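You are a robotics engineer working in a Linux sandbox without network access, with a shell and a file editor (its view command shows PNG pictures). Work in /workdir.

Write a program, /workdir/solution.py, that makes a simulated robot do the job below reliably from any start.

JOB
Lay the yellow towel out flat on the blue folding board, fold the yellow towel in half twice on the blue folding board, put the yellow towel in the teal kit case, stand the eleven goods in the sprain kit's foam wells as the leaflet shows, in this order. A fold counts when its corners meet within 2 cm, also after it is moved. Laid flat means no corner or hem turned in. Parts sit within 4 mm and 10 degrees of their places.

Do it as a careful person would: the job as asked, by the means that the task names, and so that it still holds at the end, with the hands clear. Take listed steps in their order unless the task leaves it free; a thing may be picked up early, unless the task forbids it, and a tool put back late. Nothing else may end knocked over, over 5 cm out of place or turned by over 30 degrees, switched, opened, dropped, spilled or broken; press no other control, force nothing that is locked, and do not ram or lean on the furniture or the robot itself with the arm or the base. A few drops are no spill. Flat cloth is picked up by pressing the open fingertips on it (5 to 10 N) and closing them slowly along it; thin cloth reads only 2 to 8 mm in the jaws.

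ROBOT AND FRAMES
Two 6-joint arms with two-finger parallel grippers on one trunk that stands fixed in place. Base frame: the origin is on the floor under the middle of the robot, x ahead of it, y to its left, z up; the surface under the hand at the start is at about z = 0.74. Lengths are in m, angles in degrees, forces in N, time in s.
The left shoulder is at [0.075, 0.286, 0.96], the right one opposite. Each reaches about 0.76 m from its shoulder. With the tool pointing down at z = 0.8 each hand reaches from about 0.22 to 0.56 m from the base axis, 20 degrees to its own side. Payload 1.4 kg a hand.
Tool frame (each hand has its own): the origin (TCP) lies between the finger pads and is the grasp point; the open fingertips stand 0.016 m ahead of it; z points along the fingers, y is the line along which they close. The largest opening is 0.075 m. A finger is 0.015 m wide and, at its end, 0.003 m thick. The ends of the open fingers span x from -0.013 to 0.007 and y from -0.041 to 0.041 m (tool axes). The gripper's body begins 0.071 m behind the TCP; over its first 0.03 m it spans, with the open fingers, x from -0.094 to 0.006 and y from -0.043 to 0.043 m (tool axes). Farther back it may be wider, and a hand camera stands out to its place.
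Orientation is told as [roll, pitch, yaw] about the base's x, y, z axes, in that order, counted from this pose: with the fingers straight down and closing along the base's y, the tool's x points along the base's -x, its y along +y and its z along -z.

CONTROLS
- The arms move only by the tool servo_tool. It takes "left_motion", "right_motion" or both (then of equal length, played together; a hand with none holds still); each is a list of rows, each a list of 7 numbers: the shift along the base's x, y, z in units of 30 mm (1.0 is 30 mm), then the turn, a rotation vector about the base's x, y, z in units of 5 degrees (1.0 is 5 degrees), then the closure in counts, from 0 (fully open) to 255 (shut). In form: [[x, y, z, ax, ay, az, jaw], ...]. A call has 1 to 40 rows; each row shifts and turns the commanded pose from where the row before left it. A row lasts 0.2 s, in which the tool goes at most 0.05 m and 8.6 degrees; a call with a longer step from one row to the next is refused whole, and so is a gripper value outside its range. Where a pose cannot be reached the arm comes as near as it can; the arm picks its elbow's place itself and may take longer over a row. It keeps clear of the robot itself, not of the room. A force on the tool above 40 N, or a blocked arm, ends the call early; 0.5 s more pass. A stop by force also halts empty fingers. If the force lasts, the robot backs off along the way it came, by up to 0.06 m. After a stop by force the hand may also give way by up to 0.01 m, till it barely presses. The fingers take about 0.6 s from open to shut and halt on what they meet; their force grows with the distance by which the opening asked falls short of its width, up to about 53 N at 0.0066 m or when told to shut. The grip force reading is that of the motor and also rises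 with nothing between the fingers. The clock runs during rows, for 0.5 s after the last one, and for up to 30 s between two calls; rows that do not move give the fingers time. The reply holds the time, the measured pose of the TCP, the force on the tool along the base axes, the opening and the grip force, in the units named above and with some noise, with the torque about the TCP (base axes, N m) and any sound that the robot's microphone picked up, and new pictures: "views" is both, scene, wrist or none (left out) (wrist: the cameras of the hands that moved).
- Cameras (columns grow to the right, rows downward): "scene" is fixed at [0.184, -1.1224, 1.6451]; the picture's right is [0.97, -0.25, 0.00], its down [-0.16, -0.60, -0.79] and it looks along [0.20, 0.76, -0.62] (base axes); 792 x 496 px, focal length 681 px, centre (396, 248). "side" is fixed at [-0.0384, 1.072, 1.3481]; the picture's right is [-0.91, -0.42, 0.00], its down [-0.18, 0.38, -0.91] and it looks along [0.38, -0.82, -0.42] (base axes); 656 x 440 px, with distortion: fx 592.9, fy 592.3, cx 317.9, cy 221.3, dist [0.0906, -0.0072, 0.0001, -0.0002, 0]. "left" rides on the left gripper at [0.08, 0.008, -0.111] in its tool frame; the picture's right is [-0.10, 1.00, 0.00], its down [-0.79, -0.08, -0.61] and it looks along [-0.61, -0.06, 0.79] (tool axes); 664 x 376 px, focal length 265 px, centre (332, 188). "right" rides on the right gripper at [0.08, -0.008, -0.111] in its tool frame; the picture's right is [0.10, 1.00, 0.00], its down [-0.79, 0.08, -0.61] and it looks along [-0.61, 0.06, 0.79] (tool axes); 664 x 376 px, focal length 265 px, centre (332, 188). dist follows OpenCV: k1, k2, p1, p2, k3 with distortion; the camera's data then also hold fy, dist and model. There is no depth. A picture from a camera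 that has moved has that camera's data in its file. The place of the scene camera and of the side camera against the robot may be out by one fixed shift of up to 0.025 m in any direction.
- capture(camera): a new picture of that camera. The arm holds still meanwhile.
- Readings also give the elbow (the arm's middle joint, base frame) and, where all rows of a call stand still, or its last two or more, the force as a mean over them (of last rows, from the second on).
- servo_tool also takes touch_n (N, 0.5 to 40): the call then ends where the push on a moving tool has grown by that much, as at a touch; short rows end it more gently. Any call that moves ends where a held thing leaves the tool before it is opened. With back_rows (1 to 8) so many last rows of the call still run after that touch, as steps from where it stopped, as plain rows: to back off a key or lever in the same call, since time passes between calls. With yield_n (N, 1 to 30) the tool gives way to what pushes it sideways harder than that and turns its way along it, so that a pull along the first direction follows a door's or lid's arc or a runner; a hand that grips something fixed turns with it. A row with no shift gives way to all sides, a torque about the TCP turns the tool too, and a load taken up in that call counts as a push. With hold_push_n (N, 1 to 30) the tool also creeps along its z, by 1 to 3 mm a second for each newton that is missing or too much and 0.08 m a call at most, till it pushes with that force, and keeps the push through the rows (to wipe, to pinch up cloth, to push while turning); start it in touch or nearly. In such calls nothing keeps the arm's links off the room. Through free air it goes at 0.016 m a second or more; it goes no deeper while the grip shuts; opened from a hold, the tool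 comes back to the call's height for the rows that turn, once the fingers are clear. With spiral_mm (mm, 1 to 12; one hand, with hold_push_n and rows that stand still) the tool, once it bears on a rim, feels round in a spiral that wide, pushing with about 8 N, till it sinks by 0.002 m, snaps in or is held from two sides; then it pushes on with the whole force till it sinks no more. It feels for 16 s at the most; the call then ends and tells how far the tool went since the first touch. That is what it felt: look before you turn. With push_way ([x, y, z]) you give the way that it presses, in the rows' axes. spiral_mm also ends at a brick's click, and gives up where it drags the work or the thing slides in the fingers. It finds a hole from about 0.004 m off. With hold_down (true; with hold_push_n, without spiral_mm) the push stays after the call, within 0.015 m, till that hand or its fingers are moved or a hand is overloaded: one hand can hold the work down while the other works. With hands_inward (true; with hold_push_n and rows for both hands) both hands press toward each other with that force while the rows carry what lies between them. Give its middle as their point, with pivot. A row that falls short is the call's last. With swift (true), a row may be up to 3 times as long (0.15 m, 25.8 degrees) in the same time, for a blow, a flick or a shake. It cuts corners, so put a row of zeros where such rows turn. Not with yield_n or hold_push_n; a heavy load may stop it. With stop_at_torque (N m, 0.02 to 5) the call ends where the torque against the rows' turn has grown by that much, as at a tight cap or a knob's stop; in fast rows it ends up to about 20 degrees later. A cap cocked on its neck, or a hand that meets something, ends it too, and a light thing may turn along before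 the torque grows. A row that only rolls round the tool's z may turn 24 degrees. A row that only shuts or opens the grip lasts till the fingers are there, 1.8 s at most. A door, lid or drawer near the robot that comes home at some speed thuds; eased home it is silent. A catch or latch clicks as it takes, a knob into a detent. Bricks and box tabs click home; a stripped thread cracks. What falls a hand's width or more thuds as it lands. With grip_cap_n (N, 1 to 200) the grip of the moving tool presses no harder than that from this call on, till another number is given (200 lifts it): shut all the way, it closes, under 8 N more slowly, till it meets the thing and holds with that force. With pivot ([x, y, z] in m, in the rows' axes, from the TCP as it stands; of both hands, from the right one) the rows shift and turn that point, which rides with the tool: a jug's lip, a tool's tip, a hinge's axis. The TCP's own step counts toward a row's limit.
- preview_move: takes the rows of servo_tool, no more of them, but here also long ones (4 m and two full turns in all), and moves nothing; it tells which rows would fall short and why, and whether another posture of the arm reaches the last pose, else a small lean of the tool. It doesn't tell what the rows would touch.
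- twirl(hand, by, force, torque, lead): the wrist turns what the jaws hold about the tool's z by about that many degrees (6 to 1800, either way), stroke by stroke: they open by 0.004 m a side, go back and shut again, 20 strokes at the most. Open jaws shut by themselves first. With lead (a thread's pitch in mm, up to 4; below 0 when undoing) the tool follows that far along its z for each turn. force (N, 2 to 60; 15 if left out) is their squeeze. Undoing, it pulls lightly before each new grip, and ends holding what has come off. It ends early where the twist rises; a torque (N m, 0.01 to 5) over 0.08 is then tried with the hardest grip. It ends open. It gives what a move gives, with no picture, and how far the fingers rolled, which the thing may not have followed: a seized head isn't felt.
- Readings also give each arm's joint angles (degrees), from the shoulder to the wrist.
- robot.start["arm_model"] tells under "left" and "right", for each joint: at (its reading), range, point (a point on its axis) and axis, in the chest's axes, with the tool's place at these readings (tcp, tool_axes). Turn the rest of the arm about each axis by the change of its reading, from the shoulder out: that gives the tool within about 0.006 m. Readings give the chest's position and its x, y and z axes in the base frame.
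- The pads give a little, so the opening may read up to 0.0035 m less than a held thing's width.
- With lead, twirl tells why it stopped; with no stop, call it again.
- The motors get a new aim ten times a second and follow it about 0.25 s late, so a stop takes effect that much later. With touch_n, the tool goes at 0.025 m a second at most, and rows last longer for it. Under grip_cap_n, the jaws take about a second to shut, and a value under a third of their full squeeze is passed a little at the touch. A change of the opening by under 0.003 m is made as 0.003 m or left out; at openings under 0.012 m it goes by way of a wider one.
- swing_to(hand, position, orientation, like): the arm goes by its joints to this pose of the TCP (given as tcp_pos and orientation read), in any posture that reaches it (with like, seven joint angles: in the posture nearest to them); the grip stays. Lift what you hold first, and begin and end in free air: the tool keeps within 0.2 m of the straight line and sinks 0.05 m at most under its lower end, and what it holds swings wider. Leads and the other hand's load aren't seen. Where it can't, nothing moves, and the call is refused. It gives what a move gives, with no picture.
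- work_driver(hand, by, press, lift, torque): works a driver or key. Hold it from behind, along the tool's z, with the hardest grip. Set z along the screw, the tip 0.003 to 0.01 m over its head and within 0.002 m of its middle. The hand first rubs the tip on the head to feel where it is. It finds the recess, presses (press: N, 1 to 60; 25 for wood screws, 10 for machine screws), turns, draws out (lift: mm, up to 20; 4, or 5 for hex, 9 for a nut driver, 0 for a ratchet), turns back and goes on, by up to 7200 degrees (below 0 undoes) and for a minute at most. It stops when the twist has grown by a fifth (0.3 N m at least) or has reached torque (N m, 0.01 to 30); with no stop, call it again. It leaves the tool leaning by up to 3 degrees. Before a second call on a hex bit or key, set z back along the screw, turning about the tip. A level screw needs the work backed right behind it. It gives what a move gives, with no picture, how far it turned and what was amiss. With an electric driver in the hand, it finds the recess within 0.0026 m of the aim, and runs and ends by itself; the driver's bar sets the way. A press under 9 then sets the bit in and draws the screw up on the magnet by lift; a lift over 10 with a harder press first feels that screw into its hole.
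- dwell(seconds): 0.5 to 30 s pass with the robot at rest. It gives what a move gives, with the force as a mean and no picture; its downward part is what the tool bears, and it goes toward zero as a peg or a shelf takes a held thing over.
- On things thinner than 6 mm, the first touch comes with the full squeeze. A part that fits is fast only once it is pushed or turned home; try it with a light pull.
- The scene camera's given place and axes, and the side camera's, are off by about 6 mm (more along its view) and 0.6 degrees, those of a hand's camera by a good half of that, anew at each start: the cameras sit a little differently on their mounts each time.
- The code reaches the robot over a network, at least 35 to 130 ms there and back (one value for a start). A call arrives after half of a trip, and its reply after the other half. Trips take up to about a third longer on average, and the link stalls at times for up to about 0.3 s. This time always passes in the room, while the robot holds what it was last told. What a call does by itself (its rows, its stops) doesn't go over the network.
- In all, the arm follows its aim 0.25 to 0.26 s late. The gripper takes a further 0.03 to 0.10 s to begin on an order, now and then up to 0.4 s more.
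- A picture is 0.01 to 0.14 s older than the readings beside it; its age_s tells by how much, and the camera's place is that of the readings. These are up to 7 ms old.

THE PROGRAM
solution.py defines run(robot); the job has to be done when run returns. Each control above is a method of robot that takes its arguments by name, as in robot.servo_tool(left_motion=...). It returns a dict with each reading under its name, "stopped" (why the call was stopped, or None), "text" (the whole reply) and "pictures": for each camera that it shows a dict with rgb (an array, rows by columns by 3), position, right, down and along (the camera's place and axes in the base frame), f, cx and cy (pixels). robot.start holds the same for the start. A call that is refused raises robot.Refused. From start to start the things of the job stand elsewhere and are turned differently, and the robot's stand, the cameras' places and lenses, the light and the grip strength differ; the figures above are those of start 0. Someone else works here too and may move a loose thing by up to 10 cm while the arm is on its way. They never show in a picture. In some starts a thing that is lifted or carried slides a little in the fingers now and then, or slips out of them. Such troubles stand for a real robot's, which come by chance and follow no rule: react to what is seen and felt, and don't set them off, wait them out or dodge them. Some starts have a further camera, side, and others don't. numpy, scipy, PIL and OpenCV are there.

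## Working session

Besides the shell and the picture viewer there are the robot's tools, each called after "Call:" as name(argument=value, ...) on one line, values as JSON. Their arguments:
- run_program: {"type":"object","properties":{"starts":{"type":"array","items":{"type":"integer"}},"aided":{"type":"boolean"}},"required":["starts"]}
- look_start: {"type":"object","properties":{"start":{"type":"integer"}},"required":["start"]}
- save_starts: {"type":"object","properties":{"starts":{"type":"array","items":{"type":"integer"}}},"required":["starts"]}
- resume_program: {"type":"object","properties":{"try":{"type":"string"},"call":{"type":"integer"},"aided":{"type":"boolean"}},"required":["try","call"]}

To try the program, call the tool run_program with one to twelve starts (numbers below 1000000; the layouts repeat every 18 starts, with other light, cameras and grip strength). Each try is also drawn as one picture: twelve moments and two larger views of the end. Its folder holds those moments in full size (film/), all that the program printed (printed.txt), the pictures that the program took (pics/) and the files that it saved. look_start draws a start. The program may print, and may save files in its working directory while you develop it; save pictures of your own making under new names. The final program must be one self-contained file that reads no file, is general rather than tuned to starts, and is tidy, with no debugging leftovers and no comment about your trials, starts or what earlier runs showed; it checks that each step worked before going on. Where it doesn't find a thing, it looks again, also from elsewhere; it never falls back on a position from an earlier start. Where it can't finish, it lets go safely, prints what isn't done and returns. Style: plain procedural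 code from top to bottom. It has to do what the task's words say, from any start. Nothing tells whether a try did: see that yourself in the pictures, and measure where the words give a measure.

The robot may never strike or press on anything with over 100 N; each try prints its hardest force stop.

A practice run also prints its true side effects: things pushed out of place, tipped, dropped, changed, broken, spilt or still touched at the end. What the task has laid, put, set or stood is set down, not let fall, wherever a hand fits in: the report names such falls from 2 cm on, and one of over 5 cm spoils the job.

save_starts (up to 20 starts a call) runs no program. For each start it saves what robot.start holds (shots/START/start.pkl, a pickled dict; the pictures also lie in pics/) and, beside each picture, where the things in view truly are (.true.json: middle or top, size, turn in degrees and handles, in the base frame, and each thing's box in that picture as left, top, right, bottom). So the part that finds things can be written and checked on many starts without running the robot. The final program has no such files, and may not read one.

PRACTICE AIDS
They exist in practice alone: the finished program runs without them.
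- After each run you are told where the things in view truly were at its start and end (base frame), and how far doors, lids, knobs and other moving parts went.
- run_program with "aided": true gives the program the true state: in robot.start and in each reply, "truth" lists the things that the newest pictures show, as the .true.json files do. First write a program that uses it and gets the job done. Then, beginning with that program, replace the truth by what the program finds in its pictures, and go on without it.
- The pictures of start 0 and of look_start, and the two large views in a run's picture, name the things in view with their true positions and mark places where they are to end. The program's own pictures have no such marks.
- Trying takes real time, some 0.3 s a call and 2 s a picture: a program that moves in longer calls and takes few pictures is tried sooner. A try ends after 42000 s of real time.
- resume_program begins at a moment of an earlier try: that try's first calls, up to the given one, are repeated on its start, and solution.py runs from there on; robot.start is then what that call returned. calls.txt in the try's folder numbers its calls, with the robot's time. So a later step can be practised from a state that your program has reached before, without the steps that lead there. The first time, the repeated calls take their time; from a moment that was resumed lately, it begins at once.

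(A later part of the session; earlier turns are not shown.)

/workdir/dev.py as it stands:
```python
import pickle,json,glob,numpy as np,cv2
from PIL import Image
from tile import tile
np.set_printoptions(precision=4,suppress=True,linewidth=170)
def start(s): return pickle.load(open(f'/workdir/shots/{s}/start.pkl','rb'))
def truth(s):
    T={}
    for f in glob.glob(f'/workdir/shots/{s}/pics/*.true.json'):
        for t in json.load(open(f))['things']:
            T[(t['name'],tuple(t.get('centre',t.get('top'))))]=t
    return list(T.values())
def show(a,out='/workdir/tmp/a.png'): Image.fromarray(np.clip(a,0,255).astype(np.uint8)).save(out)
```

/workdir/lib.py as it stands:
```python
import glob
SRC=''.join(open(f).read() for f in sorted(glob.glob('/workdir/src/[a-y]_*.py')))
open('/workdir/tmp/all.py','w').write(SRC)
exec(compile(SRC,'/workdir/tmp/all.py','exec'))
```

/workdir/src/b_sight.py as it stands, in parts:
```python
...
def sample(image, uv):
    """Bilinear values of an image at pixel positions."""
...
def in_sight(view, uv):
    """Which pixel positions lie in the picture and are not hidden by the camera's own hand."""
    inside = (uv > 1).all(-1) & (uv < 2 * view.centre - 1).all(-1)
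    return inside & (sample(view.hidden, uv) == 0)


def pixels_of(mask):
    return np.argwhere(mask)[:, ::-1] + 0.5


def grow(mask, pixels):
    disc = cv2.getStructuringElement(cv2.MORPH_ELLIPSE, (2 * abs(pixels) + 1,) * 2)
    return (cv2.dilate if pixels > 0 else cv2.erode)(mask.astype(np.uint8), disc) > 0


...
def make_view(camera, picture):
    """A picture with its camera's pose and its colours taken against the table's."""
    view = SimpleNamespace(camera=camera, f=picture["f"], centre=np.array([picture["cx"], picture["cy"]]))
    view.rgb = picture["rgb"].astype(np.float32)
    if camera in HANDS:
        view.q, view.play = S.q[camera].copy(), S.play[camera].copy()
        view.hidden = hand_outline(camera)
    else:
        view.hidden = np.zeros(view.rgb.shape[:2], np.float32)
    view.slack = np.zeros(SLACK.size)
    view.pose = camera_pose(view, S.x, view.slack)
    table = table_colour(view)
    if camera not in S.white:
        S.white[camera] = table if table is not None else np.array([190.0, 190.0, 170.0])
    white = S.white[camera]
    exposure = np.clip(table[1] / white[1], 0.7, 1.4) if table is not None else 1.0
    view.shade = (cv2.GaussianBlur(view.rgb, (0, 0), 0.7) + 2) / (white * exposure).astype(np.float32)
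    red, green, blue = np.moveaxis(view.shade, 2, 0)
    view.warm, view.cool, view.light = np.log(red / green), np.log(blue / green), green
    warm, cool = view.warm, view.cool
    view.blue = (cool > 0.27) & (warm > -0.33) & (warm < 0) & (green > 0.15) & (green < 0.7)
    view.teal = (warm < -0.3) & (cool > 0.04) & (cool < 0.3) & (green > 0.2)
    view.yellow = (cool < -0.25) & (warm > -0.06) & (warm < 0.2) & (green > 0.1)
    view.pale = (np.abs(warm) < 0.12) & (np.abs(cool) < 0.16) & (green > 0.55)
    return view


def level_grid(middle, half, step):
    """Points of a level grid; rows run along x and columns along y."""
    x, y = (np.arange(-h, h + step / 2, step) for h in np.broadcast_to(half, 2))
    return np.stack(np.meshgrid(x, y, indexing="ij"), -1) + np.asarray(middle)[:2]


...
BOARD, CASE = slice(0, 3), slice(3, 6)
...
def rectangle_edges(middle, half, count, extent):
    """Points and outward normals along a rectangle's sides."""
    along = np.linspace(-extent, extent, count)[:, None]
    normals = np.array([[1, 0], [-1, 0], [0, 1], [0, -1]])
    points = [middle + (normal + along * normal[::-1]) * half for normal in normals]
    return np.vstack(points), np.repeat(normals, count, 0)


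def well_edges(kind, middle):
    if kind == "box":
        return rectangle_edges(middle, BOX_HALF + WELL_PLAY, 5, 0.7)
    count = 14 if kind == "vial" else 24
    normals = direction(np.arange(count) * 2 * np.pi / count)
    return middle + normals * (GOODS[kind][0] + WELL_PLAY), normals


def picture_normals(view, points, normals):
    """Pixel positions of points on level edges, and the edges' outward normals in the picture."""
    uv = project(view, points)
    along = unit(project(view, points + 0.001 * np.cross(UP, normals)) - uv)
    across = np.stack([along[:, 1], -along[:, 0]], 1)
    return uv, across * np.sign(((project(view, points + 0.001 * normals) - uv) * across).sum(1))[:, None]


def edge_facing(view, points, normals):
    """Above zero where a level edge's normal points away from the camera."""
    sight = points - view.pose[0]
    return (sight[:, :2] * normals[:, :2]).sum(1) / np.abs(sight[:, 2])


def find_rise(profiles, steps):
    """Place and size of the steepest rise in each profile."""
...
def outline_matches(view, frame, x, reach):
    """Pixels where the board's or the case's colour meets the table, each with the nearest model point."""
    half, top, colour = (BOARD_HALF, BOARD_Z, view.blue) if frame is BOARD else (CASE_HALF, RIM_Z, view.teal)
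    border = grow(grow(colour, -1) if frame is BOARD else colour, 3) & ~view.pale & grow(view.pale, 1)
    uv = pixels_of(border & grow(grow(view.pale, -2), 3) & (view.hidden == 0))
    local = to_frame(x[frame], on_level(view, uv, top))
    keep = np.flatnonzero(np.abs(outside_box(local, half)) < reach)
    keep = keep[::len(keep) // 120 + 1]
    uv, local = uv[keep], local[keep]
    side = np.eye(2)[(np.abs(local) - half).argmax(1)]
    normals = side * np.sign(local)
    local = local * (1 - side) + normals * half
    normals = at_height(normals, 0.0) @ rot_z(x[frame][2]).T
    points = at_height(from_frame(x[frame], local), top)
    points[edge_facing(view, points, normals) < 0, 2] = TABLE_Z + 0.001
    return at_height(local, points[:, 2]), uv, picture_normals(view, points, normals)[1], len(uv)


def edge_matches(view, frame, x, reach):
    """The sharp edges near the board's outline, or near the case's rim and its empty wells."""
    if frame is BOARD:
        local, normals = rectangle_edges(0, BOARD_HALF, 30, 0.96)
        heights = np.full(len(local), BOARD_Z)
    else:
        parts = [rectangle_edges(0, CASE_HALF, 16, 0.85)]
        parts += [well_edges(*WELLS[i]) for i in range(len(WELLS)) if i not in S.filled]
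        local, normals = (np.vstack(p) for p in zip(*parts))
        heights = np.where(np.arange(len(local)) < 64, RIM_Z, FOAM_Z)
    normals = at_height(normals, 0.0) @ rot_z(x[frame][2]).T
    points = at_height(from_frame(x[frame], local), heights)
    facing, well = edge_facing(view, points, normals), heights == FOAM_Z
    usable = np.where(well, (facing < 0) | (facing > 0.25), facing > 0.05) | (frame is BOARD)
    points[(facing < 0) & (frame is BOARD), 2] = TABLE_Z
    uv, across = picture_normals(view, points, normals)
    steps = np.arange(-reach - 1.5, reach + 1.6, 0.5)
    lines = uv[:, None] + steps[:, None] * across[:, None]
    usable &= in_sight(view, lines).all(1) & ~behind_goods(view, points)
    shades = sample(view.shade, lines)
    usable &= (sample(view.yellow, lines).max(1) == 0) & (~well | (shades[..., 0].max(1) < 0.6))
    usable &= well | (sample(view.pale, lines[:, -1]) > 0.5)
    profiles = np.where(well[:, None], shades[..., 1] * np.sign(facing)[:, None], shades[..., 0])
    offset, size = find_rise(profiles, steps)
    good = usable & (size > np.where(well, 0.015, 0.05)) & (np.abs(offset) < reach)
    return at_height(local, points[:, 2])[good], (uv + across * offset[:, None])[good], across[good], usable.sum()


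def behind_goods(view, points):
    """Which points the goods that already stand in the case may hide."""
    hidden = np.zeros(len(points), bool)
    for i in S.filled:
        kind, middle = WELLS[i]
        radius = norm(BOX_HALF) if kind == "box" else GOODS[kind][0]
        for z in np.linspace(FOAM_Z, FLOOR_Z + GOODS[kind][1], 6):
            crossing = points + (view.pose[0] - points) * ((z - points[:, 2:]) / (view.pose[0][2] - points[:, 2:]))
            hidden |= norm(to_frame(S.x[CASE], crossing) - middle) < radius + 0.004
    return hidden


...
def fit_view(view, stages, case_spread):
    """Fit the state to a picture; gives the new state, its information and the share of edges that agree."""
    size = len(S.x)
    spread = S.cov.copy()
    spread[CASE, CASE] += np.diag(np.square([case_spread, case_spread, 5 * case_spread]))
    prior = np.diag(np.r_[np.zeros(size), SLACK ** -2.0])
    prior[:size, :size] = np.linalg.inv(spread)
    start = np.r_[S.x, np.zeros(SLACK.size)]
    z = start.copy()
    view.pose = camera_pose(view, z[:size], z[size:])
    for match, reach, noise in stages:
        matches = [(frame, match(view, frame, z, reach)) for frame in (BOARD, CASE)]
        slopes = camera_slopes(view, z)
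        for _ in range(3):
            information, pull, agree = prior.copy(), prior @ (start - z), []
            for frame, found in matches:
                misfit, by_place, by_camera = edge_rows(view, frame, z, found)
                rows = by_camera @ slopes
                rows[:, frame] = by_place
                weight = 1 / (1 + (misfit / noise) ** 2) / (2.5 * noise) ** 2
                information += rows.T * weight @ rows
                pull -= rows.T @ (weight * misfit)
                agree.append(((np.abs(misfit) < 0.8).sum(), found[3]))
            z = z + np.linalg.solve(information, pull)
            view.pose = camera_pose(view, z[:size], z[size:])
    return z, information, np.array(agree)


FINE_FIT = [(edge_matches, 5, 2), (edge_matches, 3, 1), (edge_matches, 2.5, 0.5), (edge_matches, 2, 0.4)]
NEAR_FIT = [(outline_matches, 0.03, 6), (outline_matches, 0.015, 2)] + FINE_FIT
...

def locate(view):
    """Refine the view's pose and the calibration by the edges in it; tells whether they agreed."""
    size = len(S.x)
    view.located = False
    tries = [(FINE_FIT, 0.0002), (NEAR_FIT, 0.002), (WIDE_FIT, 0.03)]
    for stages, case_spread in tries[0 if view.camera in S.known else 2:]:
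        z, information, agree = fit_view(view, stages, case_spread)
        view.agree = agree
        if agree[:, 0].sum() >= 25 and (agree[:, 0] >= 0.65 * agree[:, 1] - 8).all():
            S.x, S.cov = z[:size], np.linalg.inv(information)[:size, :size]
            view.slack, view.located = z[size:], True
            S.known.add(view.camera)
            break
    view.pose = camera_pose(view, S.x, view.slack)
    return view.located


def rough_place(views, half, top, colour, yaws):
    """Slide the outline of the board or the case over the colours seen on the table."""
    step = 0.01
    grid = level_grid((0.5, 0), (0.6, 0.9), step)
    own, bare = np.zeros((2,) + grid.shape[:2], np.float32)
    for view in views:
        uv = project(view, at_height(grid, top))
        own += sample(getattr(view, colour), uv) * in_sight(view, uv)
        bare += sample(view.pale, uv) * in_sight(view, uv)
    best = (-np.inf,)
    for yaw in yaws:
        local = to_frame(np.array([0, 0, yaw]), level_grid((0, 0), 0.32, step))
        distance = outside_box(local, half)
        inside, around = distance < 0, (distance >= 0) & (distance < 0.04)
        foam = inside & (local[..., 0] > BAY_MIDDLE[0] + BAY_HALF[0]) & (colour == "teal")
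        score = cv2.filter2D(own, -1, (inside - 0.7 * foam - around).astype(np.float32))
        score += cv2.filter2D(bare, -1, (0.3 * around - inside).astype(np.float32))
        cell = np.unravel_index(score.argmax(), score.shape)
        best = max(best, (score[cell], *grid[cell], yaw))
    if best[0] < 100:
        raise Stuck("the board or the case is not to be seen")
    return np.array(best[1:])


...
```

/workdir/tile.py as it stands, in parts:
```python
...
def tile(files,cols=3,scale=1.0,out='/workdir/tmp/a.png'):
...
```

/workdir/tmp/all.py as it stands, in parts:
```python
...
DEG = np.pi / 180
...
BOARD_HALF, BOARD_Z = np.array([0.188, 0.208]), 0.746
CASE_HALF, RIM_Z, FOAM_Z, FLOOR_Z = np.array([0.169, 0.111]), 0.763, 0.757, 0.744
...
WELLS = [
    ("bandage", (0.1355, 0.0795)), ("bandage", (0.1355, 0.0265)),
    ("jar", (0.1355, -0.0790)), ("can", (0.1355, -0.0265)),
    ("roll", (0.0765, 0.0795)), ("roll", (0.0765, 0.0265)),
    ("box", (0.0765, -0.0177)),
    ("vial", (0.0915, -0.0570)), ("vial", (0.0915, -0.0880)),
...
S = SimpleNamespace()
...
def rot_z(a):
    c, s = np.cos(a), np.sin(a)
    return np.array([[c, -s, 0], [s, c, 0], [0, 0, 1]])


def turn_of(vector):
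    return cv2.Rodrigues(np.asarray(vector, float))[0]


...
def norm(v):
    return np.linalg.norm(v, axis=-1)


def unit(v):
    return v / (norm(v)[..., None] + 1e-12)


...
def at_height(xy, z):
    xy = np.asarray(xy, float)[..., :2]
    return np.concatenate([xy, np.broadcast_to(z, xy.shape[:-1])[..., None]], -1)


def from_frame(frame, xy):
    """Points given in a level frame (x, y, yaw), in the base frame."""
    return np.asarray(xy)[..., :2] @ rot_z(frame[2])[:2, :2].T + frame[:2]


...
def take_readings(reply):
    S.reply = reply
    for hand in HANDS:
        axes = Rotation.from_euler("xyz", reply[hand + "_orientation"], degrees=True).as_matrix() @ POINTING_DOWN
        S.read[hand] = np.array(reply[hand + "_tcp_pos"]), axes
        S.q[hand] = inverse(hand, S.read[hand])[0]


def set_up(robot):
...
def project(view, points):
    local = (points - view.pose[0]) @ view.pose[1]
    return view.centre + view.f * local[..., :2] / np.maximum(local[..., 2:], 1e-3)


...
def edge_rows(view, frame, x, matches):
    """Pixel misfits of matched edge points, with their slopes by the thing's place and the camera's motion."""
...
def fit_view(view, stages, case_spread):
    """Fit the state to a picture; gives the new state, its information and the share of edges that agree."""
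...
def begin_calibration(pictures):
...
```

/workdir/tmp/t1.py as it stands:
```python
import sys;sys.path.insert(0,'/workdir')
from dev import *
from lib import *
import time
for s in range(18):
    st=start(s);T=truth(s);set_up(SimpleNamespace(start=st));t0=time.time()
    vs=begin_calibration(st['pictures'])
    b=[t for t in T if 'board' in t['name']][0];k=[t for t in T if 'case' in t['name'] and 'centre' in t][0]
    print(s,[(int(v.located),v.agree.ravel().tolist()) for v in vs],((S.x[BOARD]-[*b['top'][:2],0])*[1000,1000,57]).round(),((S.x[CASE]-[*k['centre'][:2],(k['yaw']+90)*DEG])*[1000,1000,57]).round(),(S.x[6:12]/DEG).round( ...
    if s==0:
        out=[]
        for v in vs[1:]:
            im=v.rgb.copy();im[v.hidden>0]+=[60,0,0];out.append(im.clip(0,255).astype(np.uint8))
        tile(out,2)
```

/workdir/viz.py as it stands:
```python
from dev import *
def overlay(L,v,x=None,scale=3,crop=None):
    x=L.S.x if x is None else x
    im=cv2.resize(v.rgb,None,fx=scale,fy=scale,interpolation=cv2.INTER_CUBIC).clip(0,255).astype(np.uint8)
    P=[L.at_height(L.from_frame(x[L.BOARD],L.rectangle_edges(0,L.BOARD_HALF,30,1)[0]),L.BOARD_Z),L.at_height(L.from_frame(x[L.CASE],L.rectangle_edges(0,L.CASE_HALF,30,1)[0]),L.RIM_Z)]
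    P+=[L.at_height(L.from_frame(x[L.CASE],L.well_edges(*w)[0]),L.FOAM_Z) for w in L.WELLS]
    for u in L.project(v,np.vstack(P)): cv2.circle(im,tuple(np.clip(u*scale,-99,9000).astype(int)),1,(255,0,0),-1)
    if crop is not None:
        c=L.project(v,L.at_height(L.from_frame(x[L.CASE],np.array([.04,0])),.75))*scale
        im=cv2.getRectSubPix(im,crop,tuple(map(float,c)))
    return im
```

View /workdir/tmp/a.png

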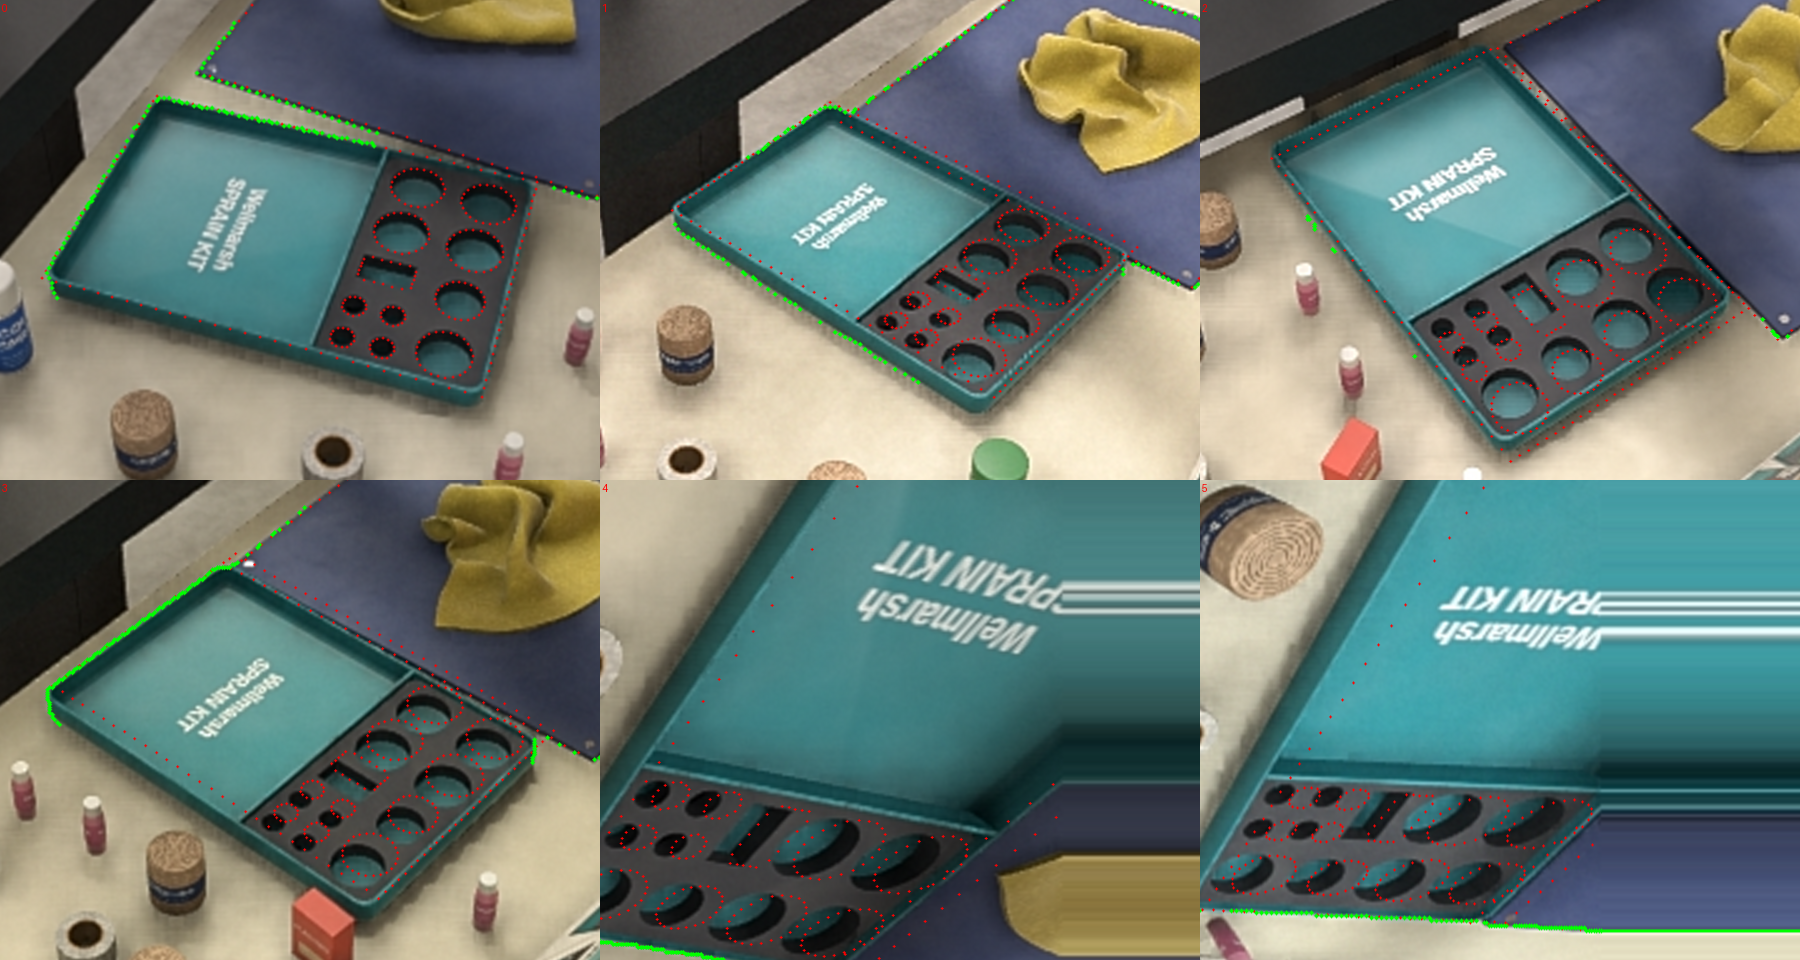

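```bash
cd /workdir; python3 - <<'E'
import re
p='src/b_sight.py';s=open(p).read()
s=s.replace("""    view.pale = (np.abs(warm) < 0.12) & (np.abs(cool) < 0.16) & (green > 0.55)
""","""    view.bare = (np.abs(warm - 0.02) < 0.13) & (cool > -0.25) & (cool < 0.09) & (green > 0.33)
    view.pale = (np.abs(warm) < 0.12) & (np.abs(cool) < 0.16) & (green > 0.55)
    view.foamy = np.minimum(1.3 * red - 0.3 * green, 0.5)
""")
s=s.replace("""    border = grow(grow(colour, -1) if frame is BOARD else colour, 3) & ~view.pale & grow(view.pale, 1)
    uv = pixels_of(border & grow(grow(view.pale, -2), 3) & (view.hidden == 0))
""","""    table = grow(grow(view.bare, -2), 2)
    border = grow(grow(colour, -1) if frame is BOARD else colour, 3) & ~table & grow(table, 1)
    uv = pixels_of(border & (view.hidden == 0))
""")
a=s.index("def edge_matches");b=s.index("def behind_goods")
s=s[:a]+'''def rim_matches(view, frame, x, reach):
    """The sharp edges near the board's outline, or near the far side of the case's rim."""
    half, top = (BOARD_HALF, BOARD_Z) if frame is BOARD else (CASE_HALF, RIM_Z)
    local, normals = rectangle_edges(0, half, *((30, 0.96) if frame is BOARD else (16, 0.85)))
    normals = at_height(normals, 0.0) @ rot_z(x[frame][2]).T
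    points = at_height(from_frame(x[frame], local), top)
    near = edge_facing(view, points, normals) < 0.03
    points[near, 2] = TABLE_Z + 0.001
    uv, across = picture_normals(view, points, normals)
    steps = np.arange(-reach - 1.5, reach + 1.6, 0.5)
    lines = uv[:, None] + steps[:, None] * across[:, None]
    usable = in_sight(view, lines).all(1) & ~behind_goods(view, points) & ~(near & (frame is CASE))
    usable &= (sample(view.yellow, lines).max(1) == 0) & (sample(view.pale, lines[:, -1]) > 0.5)
    usable &= sample(view.pale, lines[:, 0]) < 0.5
    offset, size = find_rise(sample(view.shade[..., 0], lines), steps)
    good = usable & (size > 0.05) & (np.abs(offset) < reach)
    return at_height(local, points[:, 2])[good], (uv + across * offset[:, None])[good], across[good], usable.sum()


def well_matches(view, frame, x, reach, slide=0):
    """The edges of the empty wells, after sliding their pattern by up to `slide` pixels to its best fit."""
    parts = [well_edges(*WELLS[i]) for i in range(len(WELLS)) if i not in S.filled or len(S.filled) == len(WELLS)]
    local, normals = (np.vstack(p) for p in zip(*parts))
    points = at_height(from_frame(x[frame], local), FOAM_Z)
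    uv, across = picture_normals(view, points, at_height(normals, 0.0) @ rot_z(x[frame][2]).T)
    clear = ~behind_goods(view, points)
    if slide:
        spots = uv[clear] + level_grid((0, 0), slide, 1.5).reshape(-1, 1, 2)
        rise = sample(view.foamy, spots + 2.5 * across[clear]) - sample(view.foamy, spots - 2.5 * across[clear])
        votes = (np.clip(rise, -0.1, 0.1) * in_sight(view, spots)).sum(1)
        uv = uv + level_grid((0, 0), slide, 1.5).reshape(-1, 2)[votes.argmax()]
    steps = np.arange(-reach - 1.5, reach + 1.6, 0.5)
    lines = uv[:, None] + steps[:, None] * across[:, None]
    profiles = sample(view.foamy, lines)
    usable = clear & in_sight(view, lines).all(1) & (sample(view.yellow, lines).max(1) == 0)
    offset, size = find_rise(profiles, steps)
    good = usable & (size > 0.02) & (np.abs(offset) < reach)
    return at_height(local, FOAM_Z)[good], (uv + across * offset[:, None])[good], across[good], usable.sum()


'''+s[b:]
a=s.index("FINE_FIT =");b=s.index("def locate")
s=s[:a]+'''def outline_stage(reach, noise):
    return noise, [(outline_matches, frame, reach) for frame in (BOARD, CASE)]


def edge_stage(reach, noise, slide=0):
    return noise, [(rim_matches, BOARD, reach), (rim_matches, CASE, reach), (well_matches, CASE, reach, slide)]


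FINE_FIT = [edge_stage(4, 1.5, 9), edge_stage(3, 1), edge_stage(2.5, 0.5), edge_stage(2, 0.4)]
NEAR_FIT = [outline_stage(0.03, 6), outline_stage(0.015, 2), edge_stage(4, 2, 15)] + FINE_FIT
WIDE_FIT = [outline_stage(0.09, 25), outline_stage(0.06, 12), outline_stage(0.04, 6)] + NEAR_FIT


'''+s[b:]
s=s.replace("""    for match, reach, noise in stages:
        matches = [(frame, match(view, frame, z, reach)) for frame in (BOARD, CASE)]
""","""    for noise, searches in stages:
        matches = [(frame, search(view, frame, z, *limits)) for search, frame, *limits in searches]
""")
s=s.replace("""    own, bare = np.zeros((2,) + grid.shape[:2], np.float32)
""","""    own, bare, dark = np.zeros((3,) + grid.shape[:2], np.float32)
""").replace("""        bare += sample(view.pale, uv) * in_sight(view, uv)
""","""        bare += sample(view.pale, uv) * in_sight(view, uv)
        dark += sample((view.light < 0.5) & ~view.blue & ~view.teal & ~view.yellow, uv) * in_sight(view, uv)
        bare += sample(view.blue & (colour != "blue"), uv) * in_sight(view, uv)
""").replace("""        cell = np.unravel""","""        score += cv2.filter2D(dark, -1, 0.4 * foam.astype(np.float32))
        cell = np.unravel""")
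open(p,'w').write(s)
E
python3 tmp/t1.py
```

```text
0 [(1, [56, 59, 16, 16, 209, 220]), (1, [94, 94, 17, 17, 38, 47]), (1, [13, 13, 7, 7, 163, 177])] [7. 6. 0.] [14. 15.  2.] [ 0. -3.  3. -4.  1.  0.] [-1. -2.  2. -6.  1.  4.] 0.6
1 [(1, [108, 109, 10, 26, 192, 220]), (1, [62, 62, 28, 28, 139, 144]), (1, [17, 17, 7, 7, 167, 177])] [-3. -3.  0.] [1. 7. 0.] [ 0. -1.  3. -3. -1. -2.] [-0. -3.  3. -3.  0. -3.] 0.6
2 [(1, [62, 62, 16, 30, 188, 220]), (1, [55, 55, 14, 16, 95, 99]), (1, [18, 18, 6, 6, 185, 188])] [-13.  -2.  -0.] [-15.   8.   0.] [ 0. -1.  2.  0.  2. -0.] [-0. -2.  3.  1.  1. -1.] 0.6
3 [(1, [72, 72, 8, 8, 185, 220]), (1, [41, 41, 12, 20, 183, 184]), (1, [22, 22, 11, 11, 214, 220])] [-4.  0. -0.] [-5.  3. -0.] [ 0. -2.  1.  0. -0.  2.] [ 0. -3.  3. -2.  0. -6.] 0.6
4 [(1, [94, 94, 0, 10, 208, 220]), (1, [45, 45, 18, 18, 131, 138]), (1, [15, 15, 12, 12, 210, 216])] [-13.   4.   0.] [-14.   5.   0.] [-1. -2.  3. -1.  2.  4.] [-0. -2.  3. -0.  0.  2.] 0.6
5 [(0, [35, 43, 0, 0, 31, 220]), (1, [55, 56, 18, 18, 85, 91]), (1, [17, 17, 14, 14, 205, 220])] [-8.  5.  2.] [-2. 15.  2.] [ 0. -2.  4. -2.  0. -2.] [-1. -2.  2. -1.  3.  4.] 0.6
6 [(1, [62, 62, 16, 32, 168, 220]), (1, [46, 46, 18, 18, 118, 124]), (1, [17, 17, 1, 1, 113, 119])] [ 1. -2. -1.] [-4. -1. -0.] [ 0. -1.  3. -3.  0. -3.] [ 0. -2.  3. -3. -2. -3.] 0.6
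7 [(0, [35, 35, 12, 21, 9, 220]), (1, [41, 41, 22, 22, 159, 166]), (1, [13, 13, 12, 13, 214, 220])] [-12.   1.   0.] [-11.   9.   0.] [-0. -2.  3.  2.  1.  1.] [ 0. -2.  3.  0.  1. -4.] 0.6
8 [(1, [59, 59, 0, 0, 168, 220]), (1, [51, 51, 13, 16, 157, 171]), (1, [11, 11, 14, 14, 214, 220])] [-18.   5.   0.] [-17.   6.   1.] [-1. -1.  3.  2.  3.  3.] [-0. -2.  3. -1. -0.  1.] 0.6
9 [(1, [120, 120, 13, 32, 207, 220]), (1, [88, 88, 16, 16, 91, 94]), (1, [43, 43, 14, 14, 86, 93])] [-5. -2. -0.] [-8. -1. -0.] [ 0. -2.  3. -2. -0. -3.] [ 0. -1.  3.  0. -0. -2.] 0.6
10 [(0, [97, 97, 1, 4, 25, 220]), (1, [43, 43, 14, 16, 85, 92]), (1, [19, 19, 0, 0, 111, 114])] [-10.  -1.   0.] [-6.  3.  1.] [ 1. -1.  3. -1. -1. -3.] [ 1. -3.  3. -3.  0. -6.] 0.6
11 [(1, [53, 54, 0, 10, 209, 220]), (1, [46, 46, 21, 21, 159, 174]), (1, [12, 12, 15, 15, 215, 220])] [-10.   4.  -0.] [-10.   4.   1.] [ 0. -1.  2.  1.  3.  0.] [ 0. -3.  3. -1. -1. -3.] 0.6
12 [(0, [84, 87, 26, 26, 132, 220]), (1, [48, 49, 20, 20, 117, 131]), (1, [13, 13, 5, 6, 175, 181])] [-6.  4. -0.] [-9.  3. -1.] [-0. -2.  3. -1.  3. -1.] [-0. -2.  3. -1. -0.  2.] 0.6
13 [(0, [90, 90, 5, 21, 179, 220]), (1, [70, 70, 15, 15, 59, 60]), (1, [16, 16, 2, 3, 134, 135])] [-11.   6.   1.] [-4.  9.  2.] [ 0. -2.  3. -2.  2. -0.] [ 0. -2.  3. -4. -1. -2.] 0.6
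14 [(1, [105, 105, 7, 22, 194, 220]), (0, [67, 77, 15, 15, 26, 67]), (1, [23, 23, 7, 7, 162, 173])] [ 8.  1. -0.] [ 5.  2. -0.] [ 0. -2.  3. -4.  0.  0.] [-0. -2.  3. -2.  0. -1.] 0.6
15 [(1, [36, 36, 16, 16, 209, 220]), (1, [32, 32, 22, 22, 117, 127]), (0, [3, 7, 0, 2, 32, 220])] [10.  5.  0.] [10.  5. -0.] [-0. -2.  3. -7.  0.  1.] [ 0. -2.  3. -4.  0.  0.] 0.6
16 [(0, [91, 91, 0, 16, 181, 220]), (1, [54, 54, 20, 21, 197, 206]), (1, [9, 10, 14, 14, 211, 220])] [-15.  -4.   2.] [ 0. 10.  4.] [ 1. -1.  3. -1. -2. -4.] [-0. -3.  2. -6.  0. -1.] 0.6
17 [(0, [76, 77, 3, 19, 152, 220]), (1, [50, 50, 15, 15, 118, 121]), (1, [7, 7, 15, 15, 211, 220])] [-9.  0.  1.] [-4.  5.  1.] [-0. -2.  3. -2.  0.  1.] [-0. -2.  2. -2. -1.  1.] 0.6
```

```bash
cd /workdir; cat > tmp/t2.py <<'E'
import sys;sys.path.insert(0,'/workdir')
from viz import *
import lib as L
out=[]
for s,cam in((0,'scene'),(2,'scene'),(7,'scene'),(16,'scene'),(2,'left'),(16,'left')):
    st=start(s);T=truth(s);L.set_up(L.SimpleNamespace(start=st));loc=L.locate;L.locate=lambda v:0
    vs=L.begin_calibration(st['pictures']);L.locate=loc
    v=[v for v in vs if v.camera==cam][0]
    z,_,ag=L.fit_view(v,L.WIDE_FIT,.03)
    b=[t for t in T if 'board' in t['name']][0];k=[t for t in T if 'case' in t['name'] and 'centre' in t][0]
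    print(s,cam,ag.ravel(),((z[L.BOARD]-[*b['top'][:2],0])*[1000,1000,57]).round(),((z[L.CASE]-[*k['centre'][:2],(k['yaw']+90)*L.DEG])*[1000,1000,57]).round(),z[42:48])
    im=overlay(L,v,z,2.5)
    for f in(L.BOARD,L.CASE):
        for u in L.rim_matches(v,f,z,3)[1]: cv2.circle(im,tuple((u*2.5).astype(int)),2,(0,255,0),-1)
    c=L.project(v,L.at_height(z[L.CASE][:2]+[0,.05],.75))*2.5
    out.append(cv2.getRectSubPix(im,(600,480),tuple(map(float,c))))
tile(out,3)
E
python3 tmp/t2.py
```

```text
0 scene [ 56  59  16  16 209 220] [-2. 16.  0.] [-1. 15.  1.] [ 0.0007  0.0067  0.     -0.0007 -0.002   0.0127]
2 scene [ 62  62  16  30 188 220] [  4. -11.  -0.] [  2. -10.   0.] [-0.0068  0.0075  0.0013  0.0017 -0.0041  0.0036]
7 scene [ 35  35  12  21   9 220] [-12.  15.  -1.] [140.  21.  -0.] [-0.0089  0.0005 -0.0024 -0.0065 -0.0062 -0.002 ]
16 scene [ 91  91   0  16 181 220] [-12. -16.   1.] [-10. -14.   1.] [ 0.0057 -0.002   0.0001  0.0017 -0.0029  0.0097]
2 left [55 55 14 16 94 99] [-17.  -4.  -1.] [-21.  -2.  -1.] [0. 0. 0. 0. 0. 0.]
16 left [ 54  54  20  21 197 206] [-15.  -8.  -1.] [-20.  -8.  -1.] [0. 0. 0. 0. 0. 0.]
```

View /workdir/tmp/a.png

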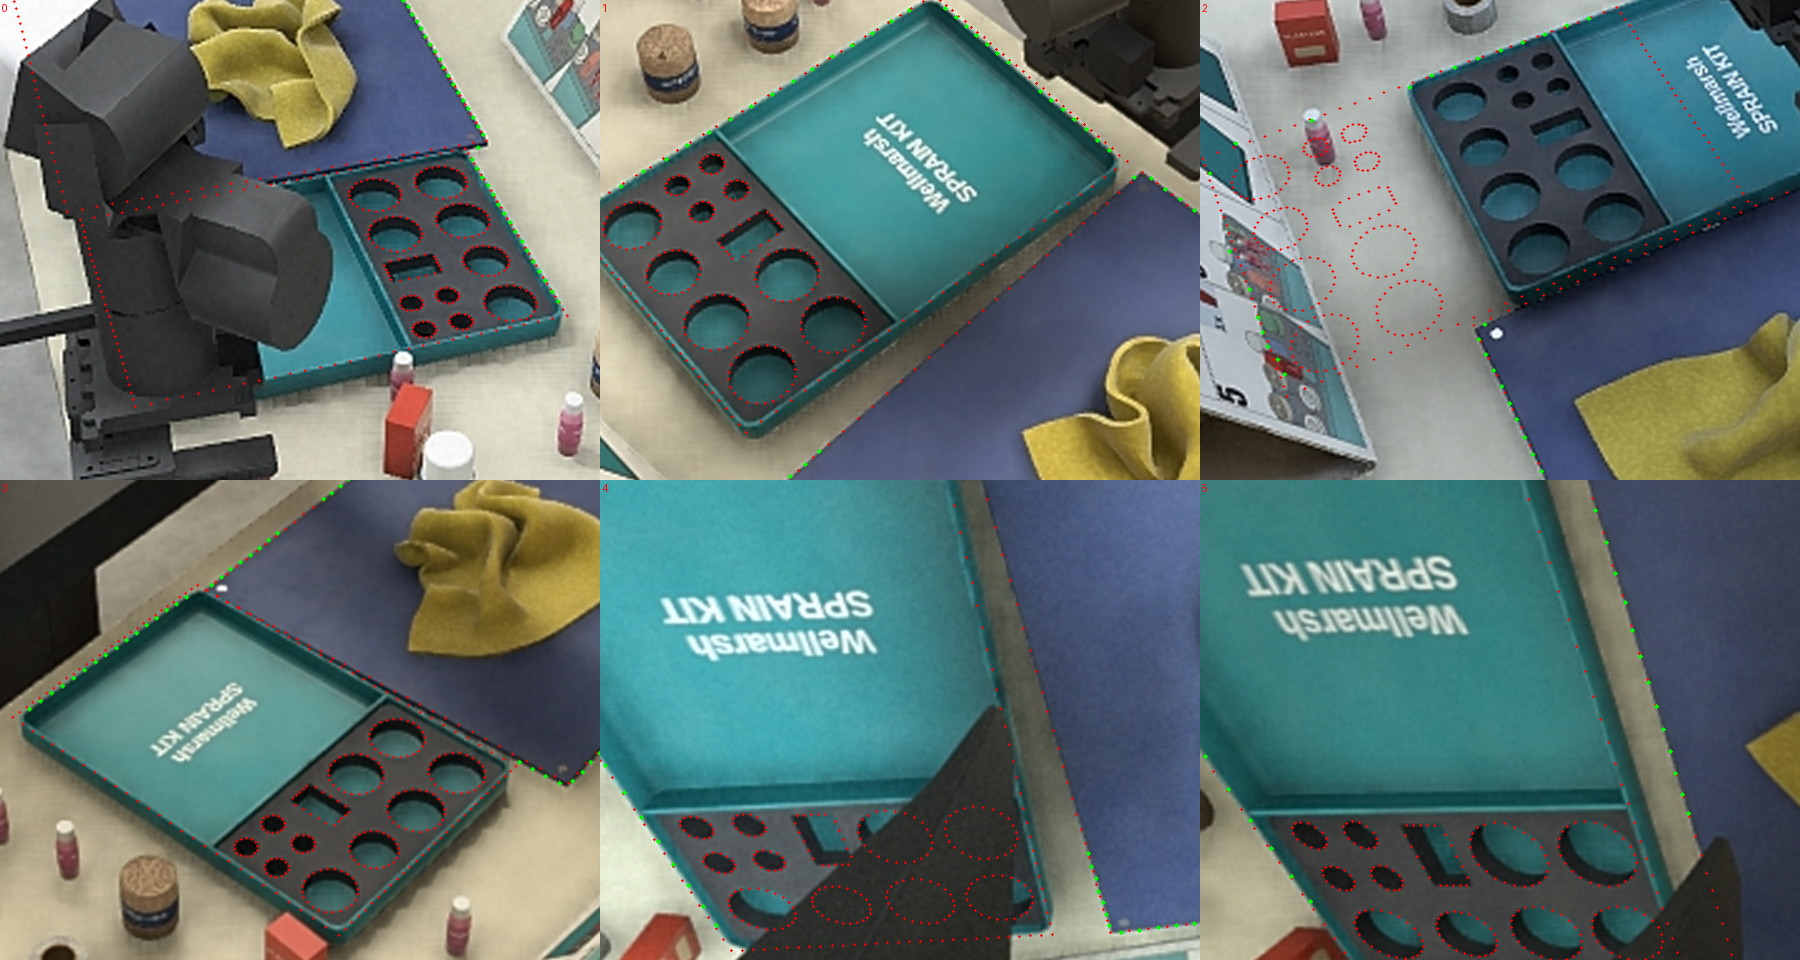

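```bash
cd /workdir; python3 - <<'E'
p='src/b_sight.py';s=open(p).read()
s=s.replace("""    border = grow(grow(colour, -1) if frame is BOARD else colour, 3) & ~table & grow(table, 1)
""","""    patches = ndimage.label(~table & (view.hidden == 0))[0]
    within = project(view, at_height(from_frame(x[frame], level_grid((0, 0), 0.8 * half, 0.02)), top))
    within = within[in_sight(view, within) & (sample(colour, within) > 0.5)].astype(int)
    counts = np.bincount(patches[within[:, 1], within[:, 0]], minlength=patches.max() + 1)
    colour = colour & (counts > 0.15 * len(within))[patches]
    border = grow(grow(colour, -1) if frame is BOARD else colour, 3) & ~table & grow(table, 1)
""")
s=s.replace("""    tries = [(FINE_FIT, 0.0002), (NEAR_FIT, 0.002), (WIDE_FIT, 0.03)]
    for stages, case_spread in tries[0 if view.camera in S.known else 2:]:
""","""    tries = [(FINE_FIT, 0.0002)] * (view.camera in S.known) + [(WIDE_FIT, 0.0002), (NEAR_FIT, 0.003), (WIDE_FIT, 0.03)]
    for stages, case_spread in tries:
""")
open(p,'w').write(s)
E
cat > tmp/t3.py <<'E'
import sys;sys.path.insert(0,'/workdir')
from viz import *
import lib as L
from lib import *
import copy
D=[]
def add(v,T):
    if not v.located: return
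    x=S.x.copy();b=[t for t in T if 'board' in t['name']][0];k=[t for t in T if 'case' in t['name'] and 'centre' in t][0]
    ms=[rim_matches(v,BOARD,x,3),rim_matches(v,CASE,x,4),well_matches(v,CASE,x,2)]
    # re-express in true board frame
    bt=np.r_[b['top'][:2],0];d=rot_z(-x[2])
    pose=(d@(v.pose[0]-np.r_[x[:2],0])+np.r_[bt[:2],0],d@v.pose[1])
    D.append(dict(ms=ms,pose=pose,f=v.f,c=v.centre,bt=bt,kt=np.r_[k['centre'][:2],(k['yaw']+90)*DEG],s=s))
for s in range(18):
    set_up(SimpleNamespace(start=start(s)));T=truth(s);loc=L.locate
    def l2(v): loc(v);add(v,T)
    L.locate=l2;begin_calibration(start(s)['pictures']);L.locate=loc
log=pickle.load(open('runs/002_start0/log.pkl','rb'));s=0;T=truth(0)
set_up(SimpleNamespace(start=log[0]));begin_calibration(log[0]['pictures'])
for r in log[1:-1]:
    take_readings(r)
    for h in r['pictures']:
        v=make_view(h,r['pictures'][h]);locate(v);add(v,T);print(h,v.located,v.agree.ravel(),(v.slack[:6]/DEG).round(1),(S.x[:6]-[.455,.2,0,.447,-.149,DEG])*[1000,1000,57,1000,1000,57])
print(len(D))
W=np.array([w[1] for w in WELLS])
for d in D:
    l=d['ms'][2][0];d['w']=np.array([np.argmin([np.min(norm(well_edges(*w)[0]-p[:2])) for w in WELLS]) for p in l],int)
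n0=6+22+1
def f(p):
    o=[];K=p[n0:n0+54].reshape(18,3);C=p[n0+54:].reshape(-1,6)
    for d,c in zip(D,C):
        v=SimpleNamespace(pose=(d['pose'][0]+c[3:],turn_of(c[:3])@d['pose'][1]),f=d['f'],centre=d['c']);k=d['kt']+K[d['s']]
        (l0,u0,a0,_),(l1,u1,a1,_),(l2,u2,a2,_)=d['ms']
        l0=l0+np.c_[np.isclose(np.abs(l0[:,:2]),BOARD_HALF)*np.sign(l0[:,:2])*p[5],0*l0[:,0]]
        l1=l1+np.c_[np.isclose(np.abs(l1[:,:2]),CASE_HALF)*np.sign(l1[:,:2])*p[:2],0*l1[:,0]+p[2]]
        l2=l2+np.c_[p[6:28].reshape(11,2)[d['w']]+unit(l2[:,:2]-W[d['w']])*p[4],0*l2[:,0]+p[3]]
        for l,u,a,fr in((l0,u0,a0,d['bt']),(l1,u1,a1,k),(l2,u2,a2,k)): o.append(((project(v,at_height(from_frame(fr,l),l[:,2]))-u)*a).sum(1))
    return np.r_[np.concatenate(o),(K/[.0003,.0003,.3*DEG]).ravel(),C.ravel()/.1,p[:n0]/.01]
r=least_squares(f,np.zeros(n0+54+6*len(D)),loss='soft_l1',f_scale=.3,x_scale='jac',max_nfev=8)
print((r.x[:6]*1000).round(2));print(((W+r.x[6:28].reshape(11,2))*1000).round(2));print(np.median(np.abs(r.fun)))
E
time python3 tmp/t3.py
```

```text
left True [67 67 13 13 79 81] [ 0.2  0.1 -0.  -0.1 -0.1 -0.2] [ 6.9853  6.5932  0.4207 10.0261  7.6701  0.7105]
left True [ 58  59  25  25 126 137] [-0.1  0.1  0.1 -0.1  0.   0.2] [10.4593  4.8705  0.2172 12.765   4.9938  0.4703]
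left True [ 41  41  19  19 128 142] [-0.   0.1  0.2  0.3 -0.   0.1] [10.7444  4.1198  0.1929 13.0067  4.0799  0.4736]
left True [ 18  18  29  29 205 220] [-0.   0.   0.1  0.1  0.1 -0. ] [12.6128  1.4712  0.1546 14.646   1.7422  0.4506]
left True [ 29  29  22  22 207 220] [-0.4 -0.   0.1  0.1 -0.1  0.2] [12.0918  1.3938  0.1815 14.3468  1.9239  0.5149]
left True [  0   0  39  41 197 220] [ 0.2  0.   0.  -0.   0.  -0.3] [13.036   0.9444  0.1566 15.0648  1.5487  0.4289]
left True [40 42  7  7 66 68] [-0.   0.  -0.1 -0.   0.3  0.3] [11.8186  2.0301  0.1986 14.2055  2.5618  0.4609]
left True [78 78  0  0 11 14] [ 0.1 -0.1 -0.2 -0.2  0.1 -0.1] [11.4777  1.3648  0.2304 14.0816  1.8196  0.5023]
left True [ 65  65  16  16 137 148] [-0.1  0.1  0.  -0.1  0.1  0.2] [11.8039  0.7429  0.2354 14.3841  0.9162  0.4848]
left True [50 50  0  0  0  0] [ 0.  -0.  -0.  -0.   0.1  0.1] [12.7404  0.2191  0.2091 15.1231  0.384   0.459 ]
right True [ 27  27  17  17 166 180] [ 0.2  0.   0.   0.1 -0.1 -0.1] [13.1102  0.6445  0.2991 15.8295  0.6615  0.6221]
right True [ 23  23  21  21 197 218] [ 0.1  0.1  0.  -0.  -0.   0.1] [13.3701  1.1739  0.3768 16.3653  1.181   0.7393]
right True [ 41  43  30  31 144 156] [ 0.1  0.2  0.2  0.1 -0.2  0.1] [14.2083  3.5366  0.6969 19.2348  3.5945  1.0369]
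right True [ 48  48  20  29 208 218] [ 0.   0.2  0.1  0.1 -0.1 -0. ] [14.1294  3.1658  0.6708 18.9713  3.3489  1.033 ]
right True [ 31  31  16  19 153 165] [ 0.2  0.2  0.2  0.2  0.  -0.1] [14.2679  3.661   0.7173 19.3401  3.7884  1.0811]
right True [  1   1  13  14 126 133] [-0.   0.2  0.   0.  -0.   0.1] [14.1641  3.3103  0.6773 19.001   3.4342  1.0477]
right True [  8   8  17  23 162 169] [ 0.2  0.1  0.   0.   0.  -0.3] [14.2321  3.6366  0.7038 19.3184  3.8539  1.0426]
right True [ 30  30  20  25 208 220] [-0.2  0.  -0.  -0.1 -0.   0.1] [14.2425  3.6261  0.7096 19.4392  3.9282  1.0602]
right True [ 31  45   9  18 181 185] [-0.1  0.1  0.2 -0.  -0.2  0.1] [14.4256  4.9107  0.7666 19.998   5.3149  1.0987]
right True [64 64  0  0  0  0] [ 0.   0.4  0.3  0.1 -0.2 -0.2] [14.4346  4.6249  0.7768 20.1986  5.0298  1.1211]
right True [ 44  44  20  20 133 146] [-0.1 -0.1 -0.1 -0.  -0.1  0.1] [14.4602  4.6887  0.786  20.1696  4.914   1.137 ]
69
[-0.58 -0.7  -0.21  0.64 -0.16  0.4 ]
[[134.94  79.59]
 [135.    26.56]
 [135.21 -78.67]
 [135.08 -26.55]
 [ 75.91  79.49]
 [ 76.    26.4 ]
 [ 76.   -17.66]
 [ 91.11 -56.71]
 [ 91.19 -87.75]
 [ 61.08 -56.8 ]
 [ 61.14 -87.87]]
0.15276430371852417
real	2m2.063s
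user	2m6.654s
sys	0m2.351s
```

```bash
cd /workdir; python3 - <<'E'
s=open('tmp/t3.py').read()
s=s[:s.index("W=np.array")].replace("print(h,v.located","0 and print(h,v.located")+'''
for d in D:
    pass
'''
s=s.replace("    # re-express","""    l,u,a,_=ms[1];e=edge_rows(v,CASE,x,ms[1]);side=np.where(np.isclose(np.abs(l[:,0]),CASE_HALF[0]),(l[:,0]<0)*1,2+(l[:,1]<0));g=norm(e[1][:,:2])
    nrm=at_height(np.array([[1,0],[-1,0],[0,1],[0,-1]])[side],0.);fac=edge_facing(v,at_height(from_frame(x[CASE],l),RIM_Z),nrm)
    print(s,v.camera,[(['far','near','left','right'][k],round(float(np.median(-(e[0]/g)[side==k]))*1000,1),round(float(np.median(fac[side==k])),1)) for k in range(4) if (side==k).sum()>4])
    # re-express""")
open('tmp/t4.py','w').write(s)
E
python3 tmp/t4.py | awk 'NR%2==0'
```

```text
0 left [('far', -0.4, 1.4), ('right', -0.5, 1.1)]
1 scene [('near', -2.1, 0.6), ('left', -2.1, 1.0)]
1 right [('far', -0.6, 1.3)]
2 left [('right', -1.4, 1.1)]
3 scene [('near', -1.2, 1.0)]
3 right [('far', -0.8, 0.9)]
4 left [('right', -1.7, 1.0)]
5 left [('right', -0.6, 1.0)]
6 scene [('near', -2.6, 0.6), ('right', -0.8, 0.9)]
6 right []
7 left [('far', -0.4, 0.8), ('right', -2.0, 1.0)]
8 scene []
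8 right [('far', -0.8, 1.0)]
9 left [('right', -1.9, 1.1)]
10 left [('right', -0.7, 1.0)]
11 scene []
11 right [('far', -0.9, 1.0)]
12 right [('far', -1.2, 1.3)]
13 right []
14 left [('right', -0.6, 1.0)]
15 scene [('right', -0.9, 1.2)]
15 right [('far', -0.2, 1.0)]
16 right [('far', -0.7, 1.2)]
17 right [('far', -0.8, 1.1)]
0 left [('near', -0.3, 0.1), ('right', -0.6, 1.5)]
0 left [('far', -1.1, 1.4), ('right', -0.3, 1.6)]
0 left [('far', -1.0, 1.1), ('near', 0.0, 0.6), ('right', -0.8, 1.6)]
0 left []
0 left []
0 right [('far', -0.9, 0.9)]
0 right [('far', -1.0, 1.2), ('left', -0.8, 0.8), ('right', -0.5, 0.4)]
0 right [('far', -0.6, 1.4)]
0 right [('far', -1.1, 1.4), ('left', -0.5, 0.8), ('right', -0.7, 0.6)]
0 right []
69
```

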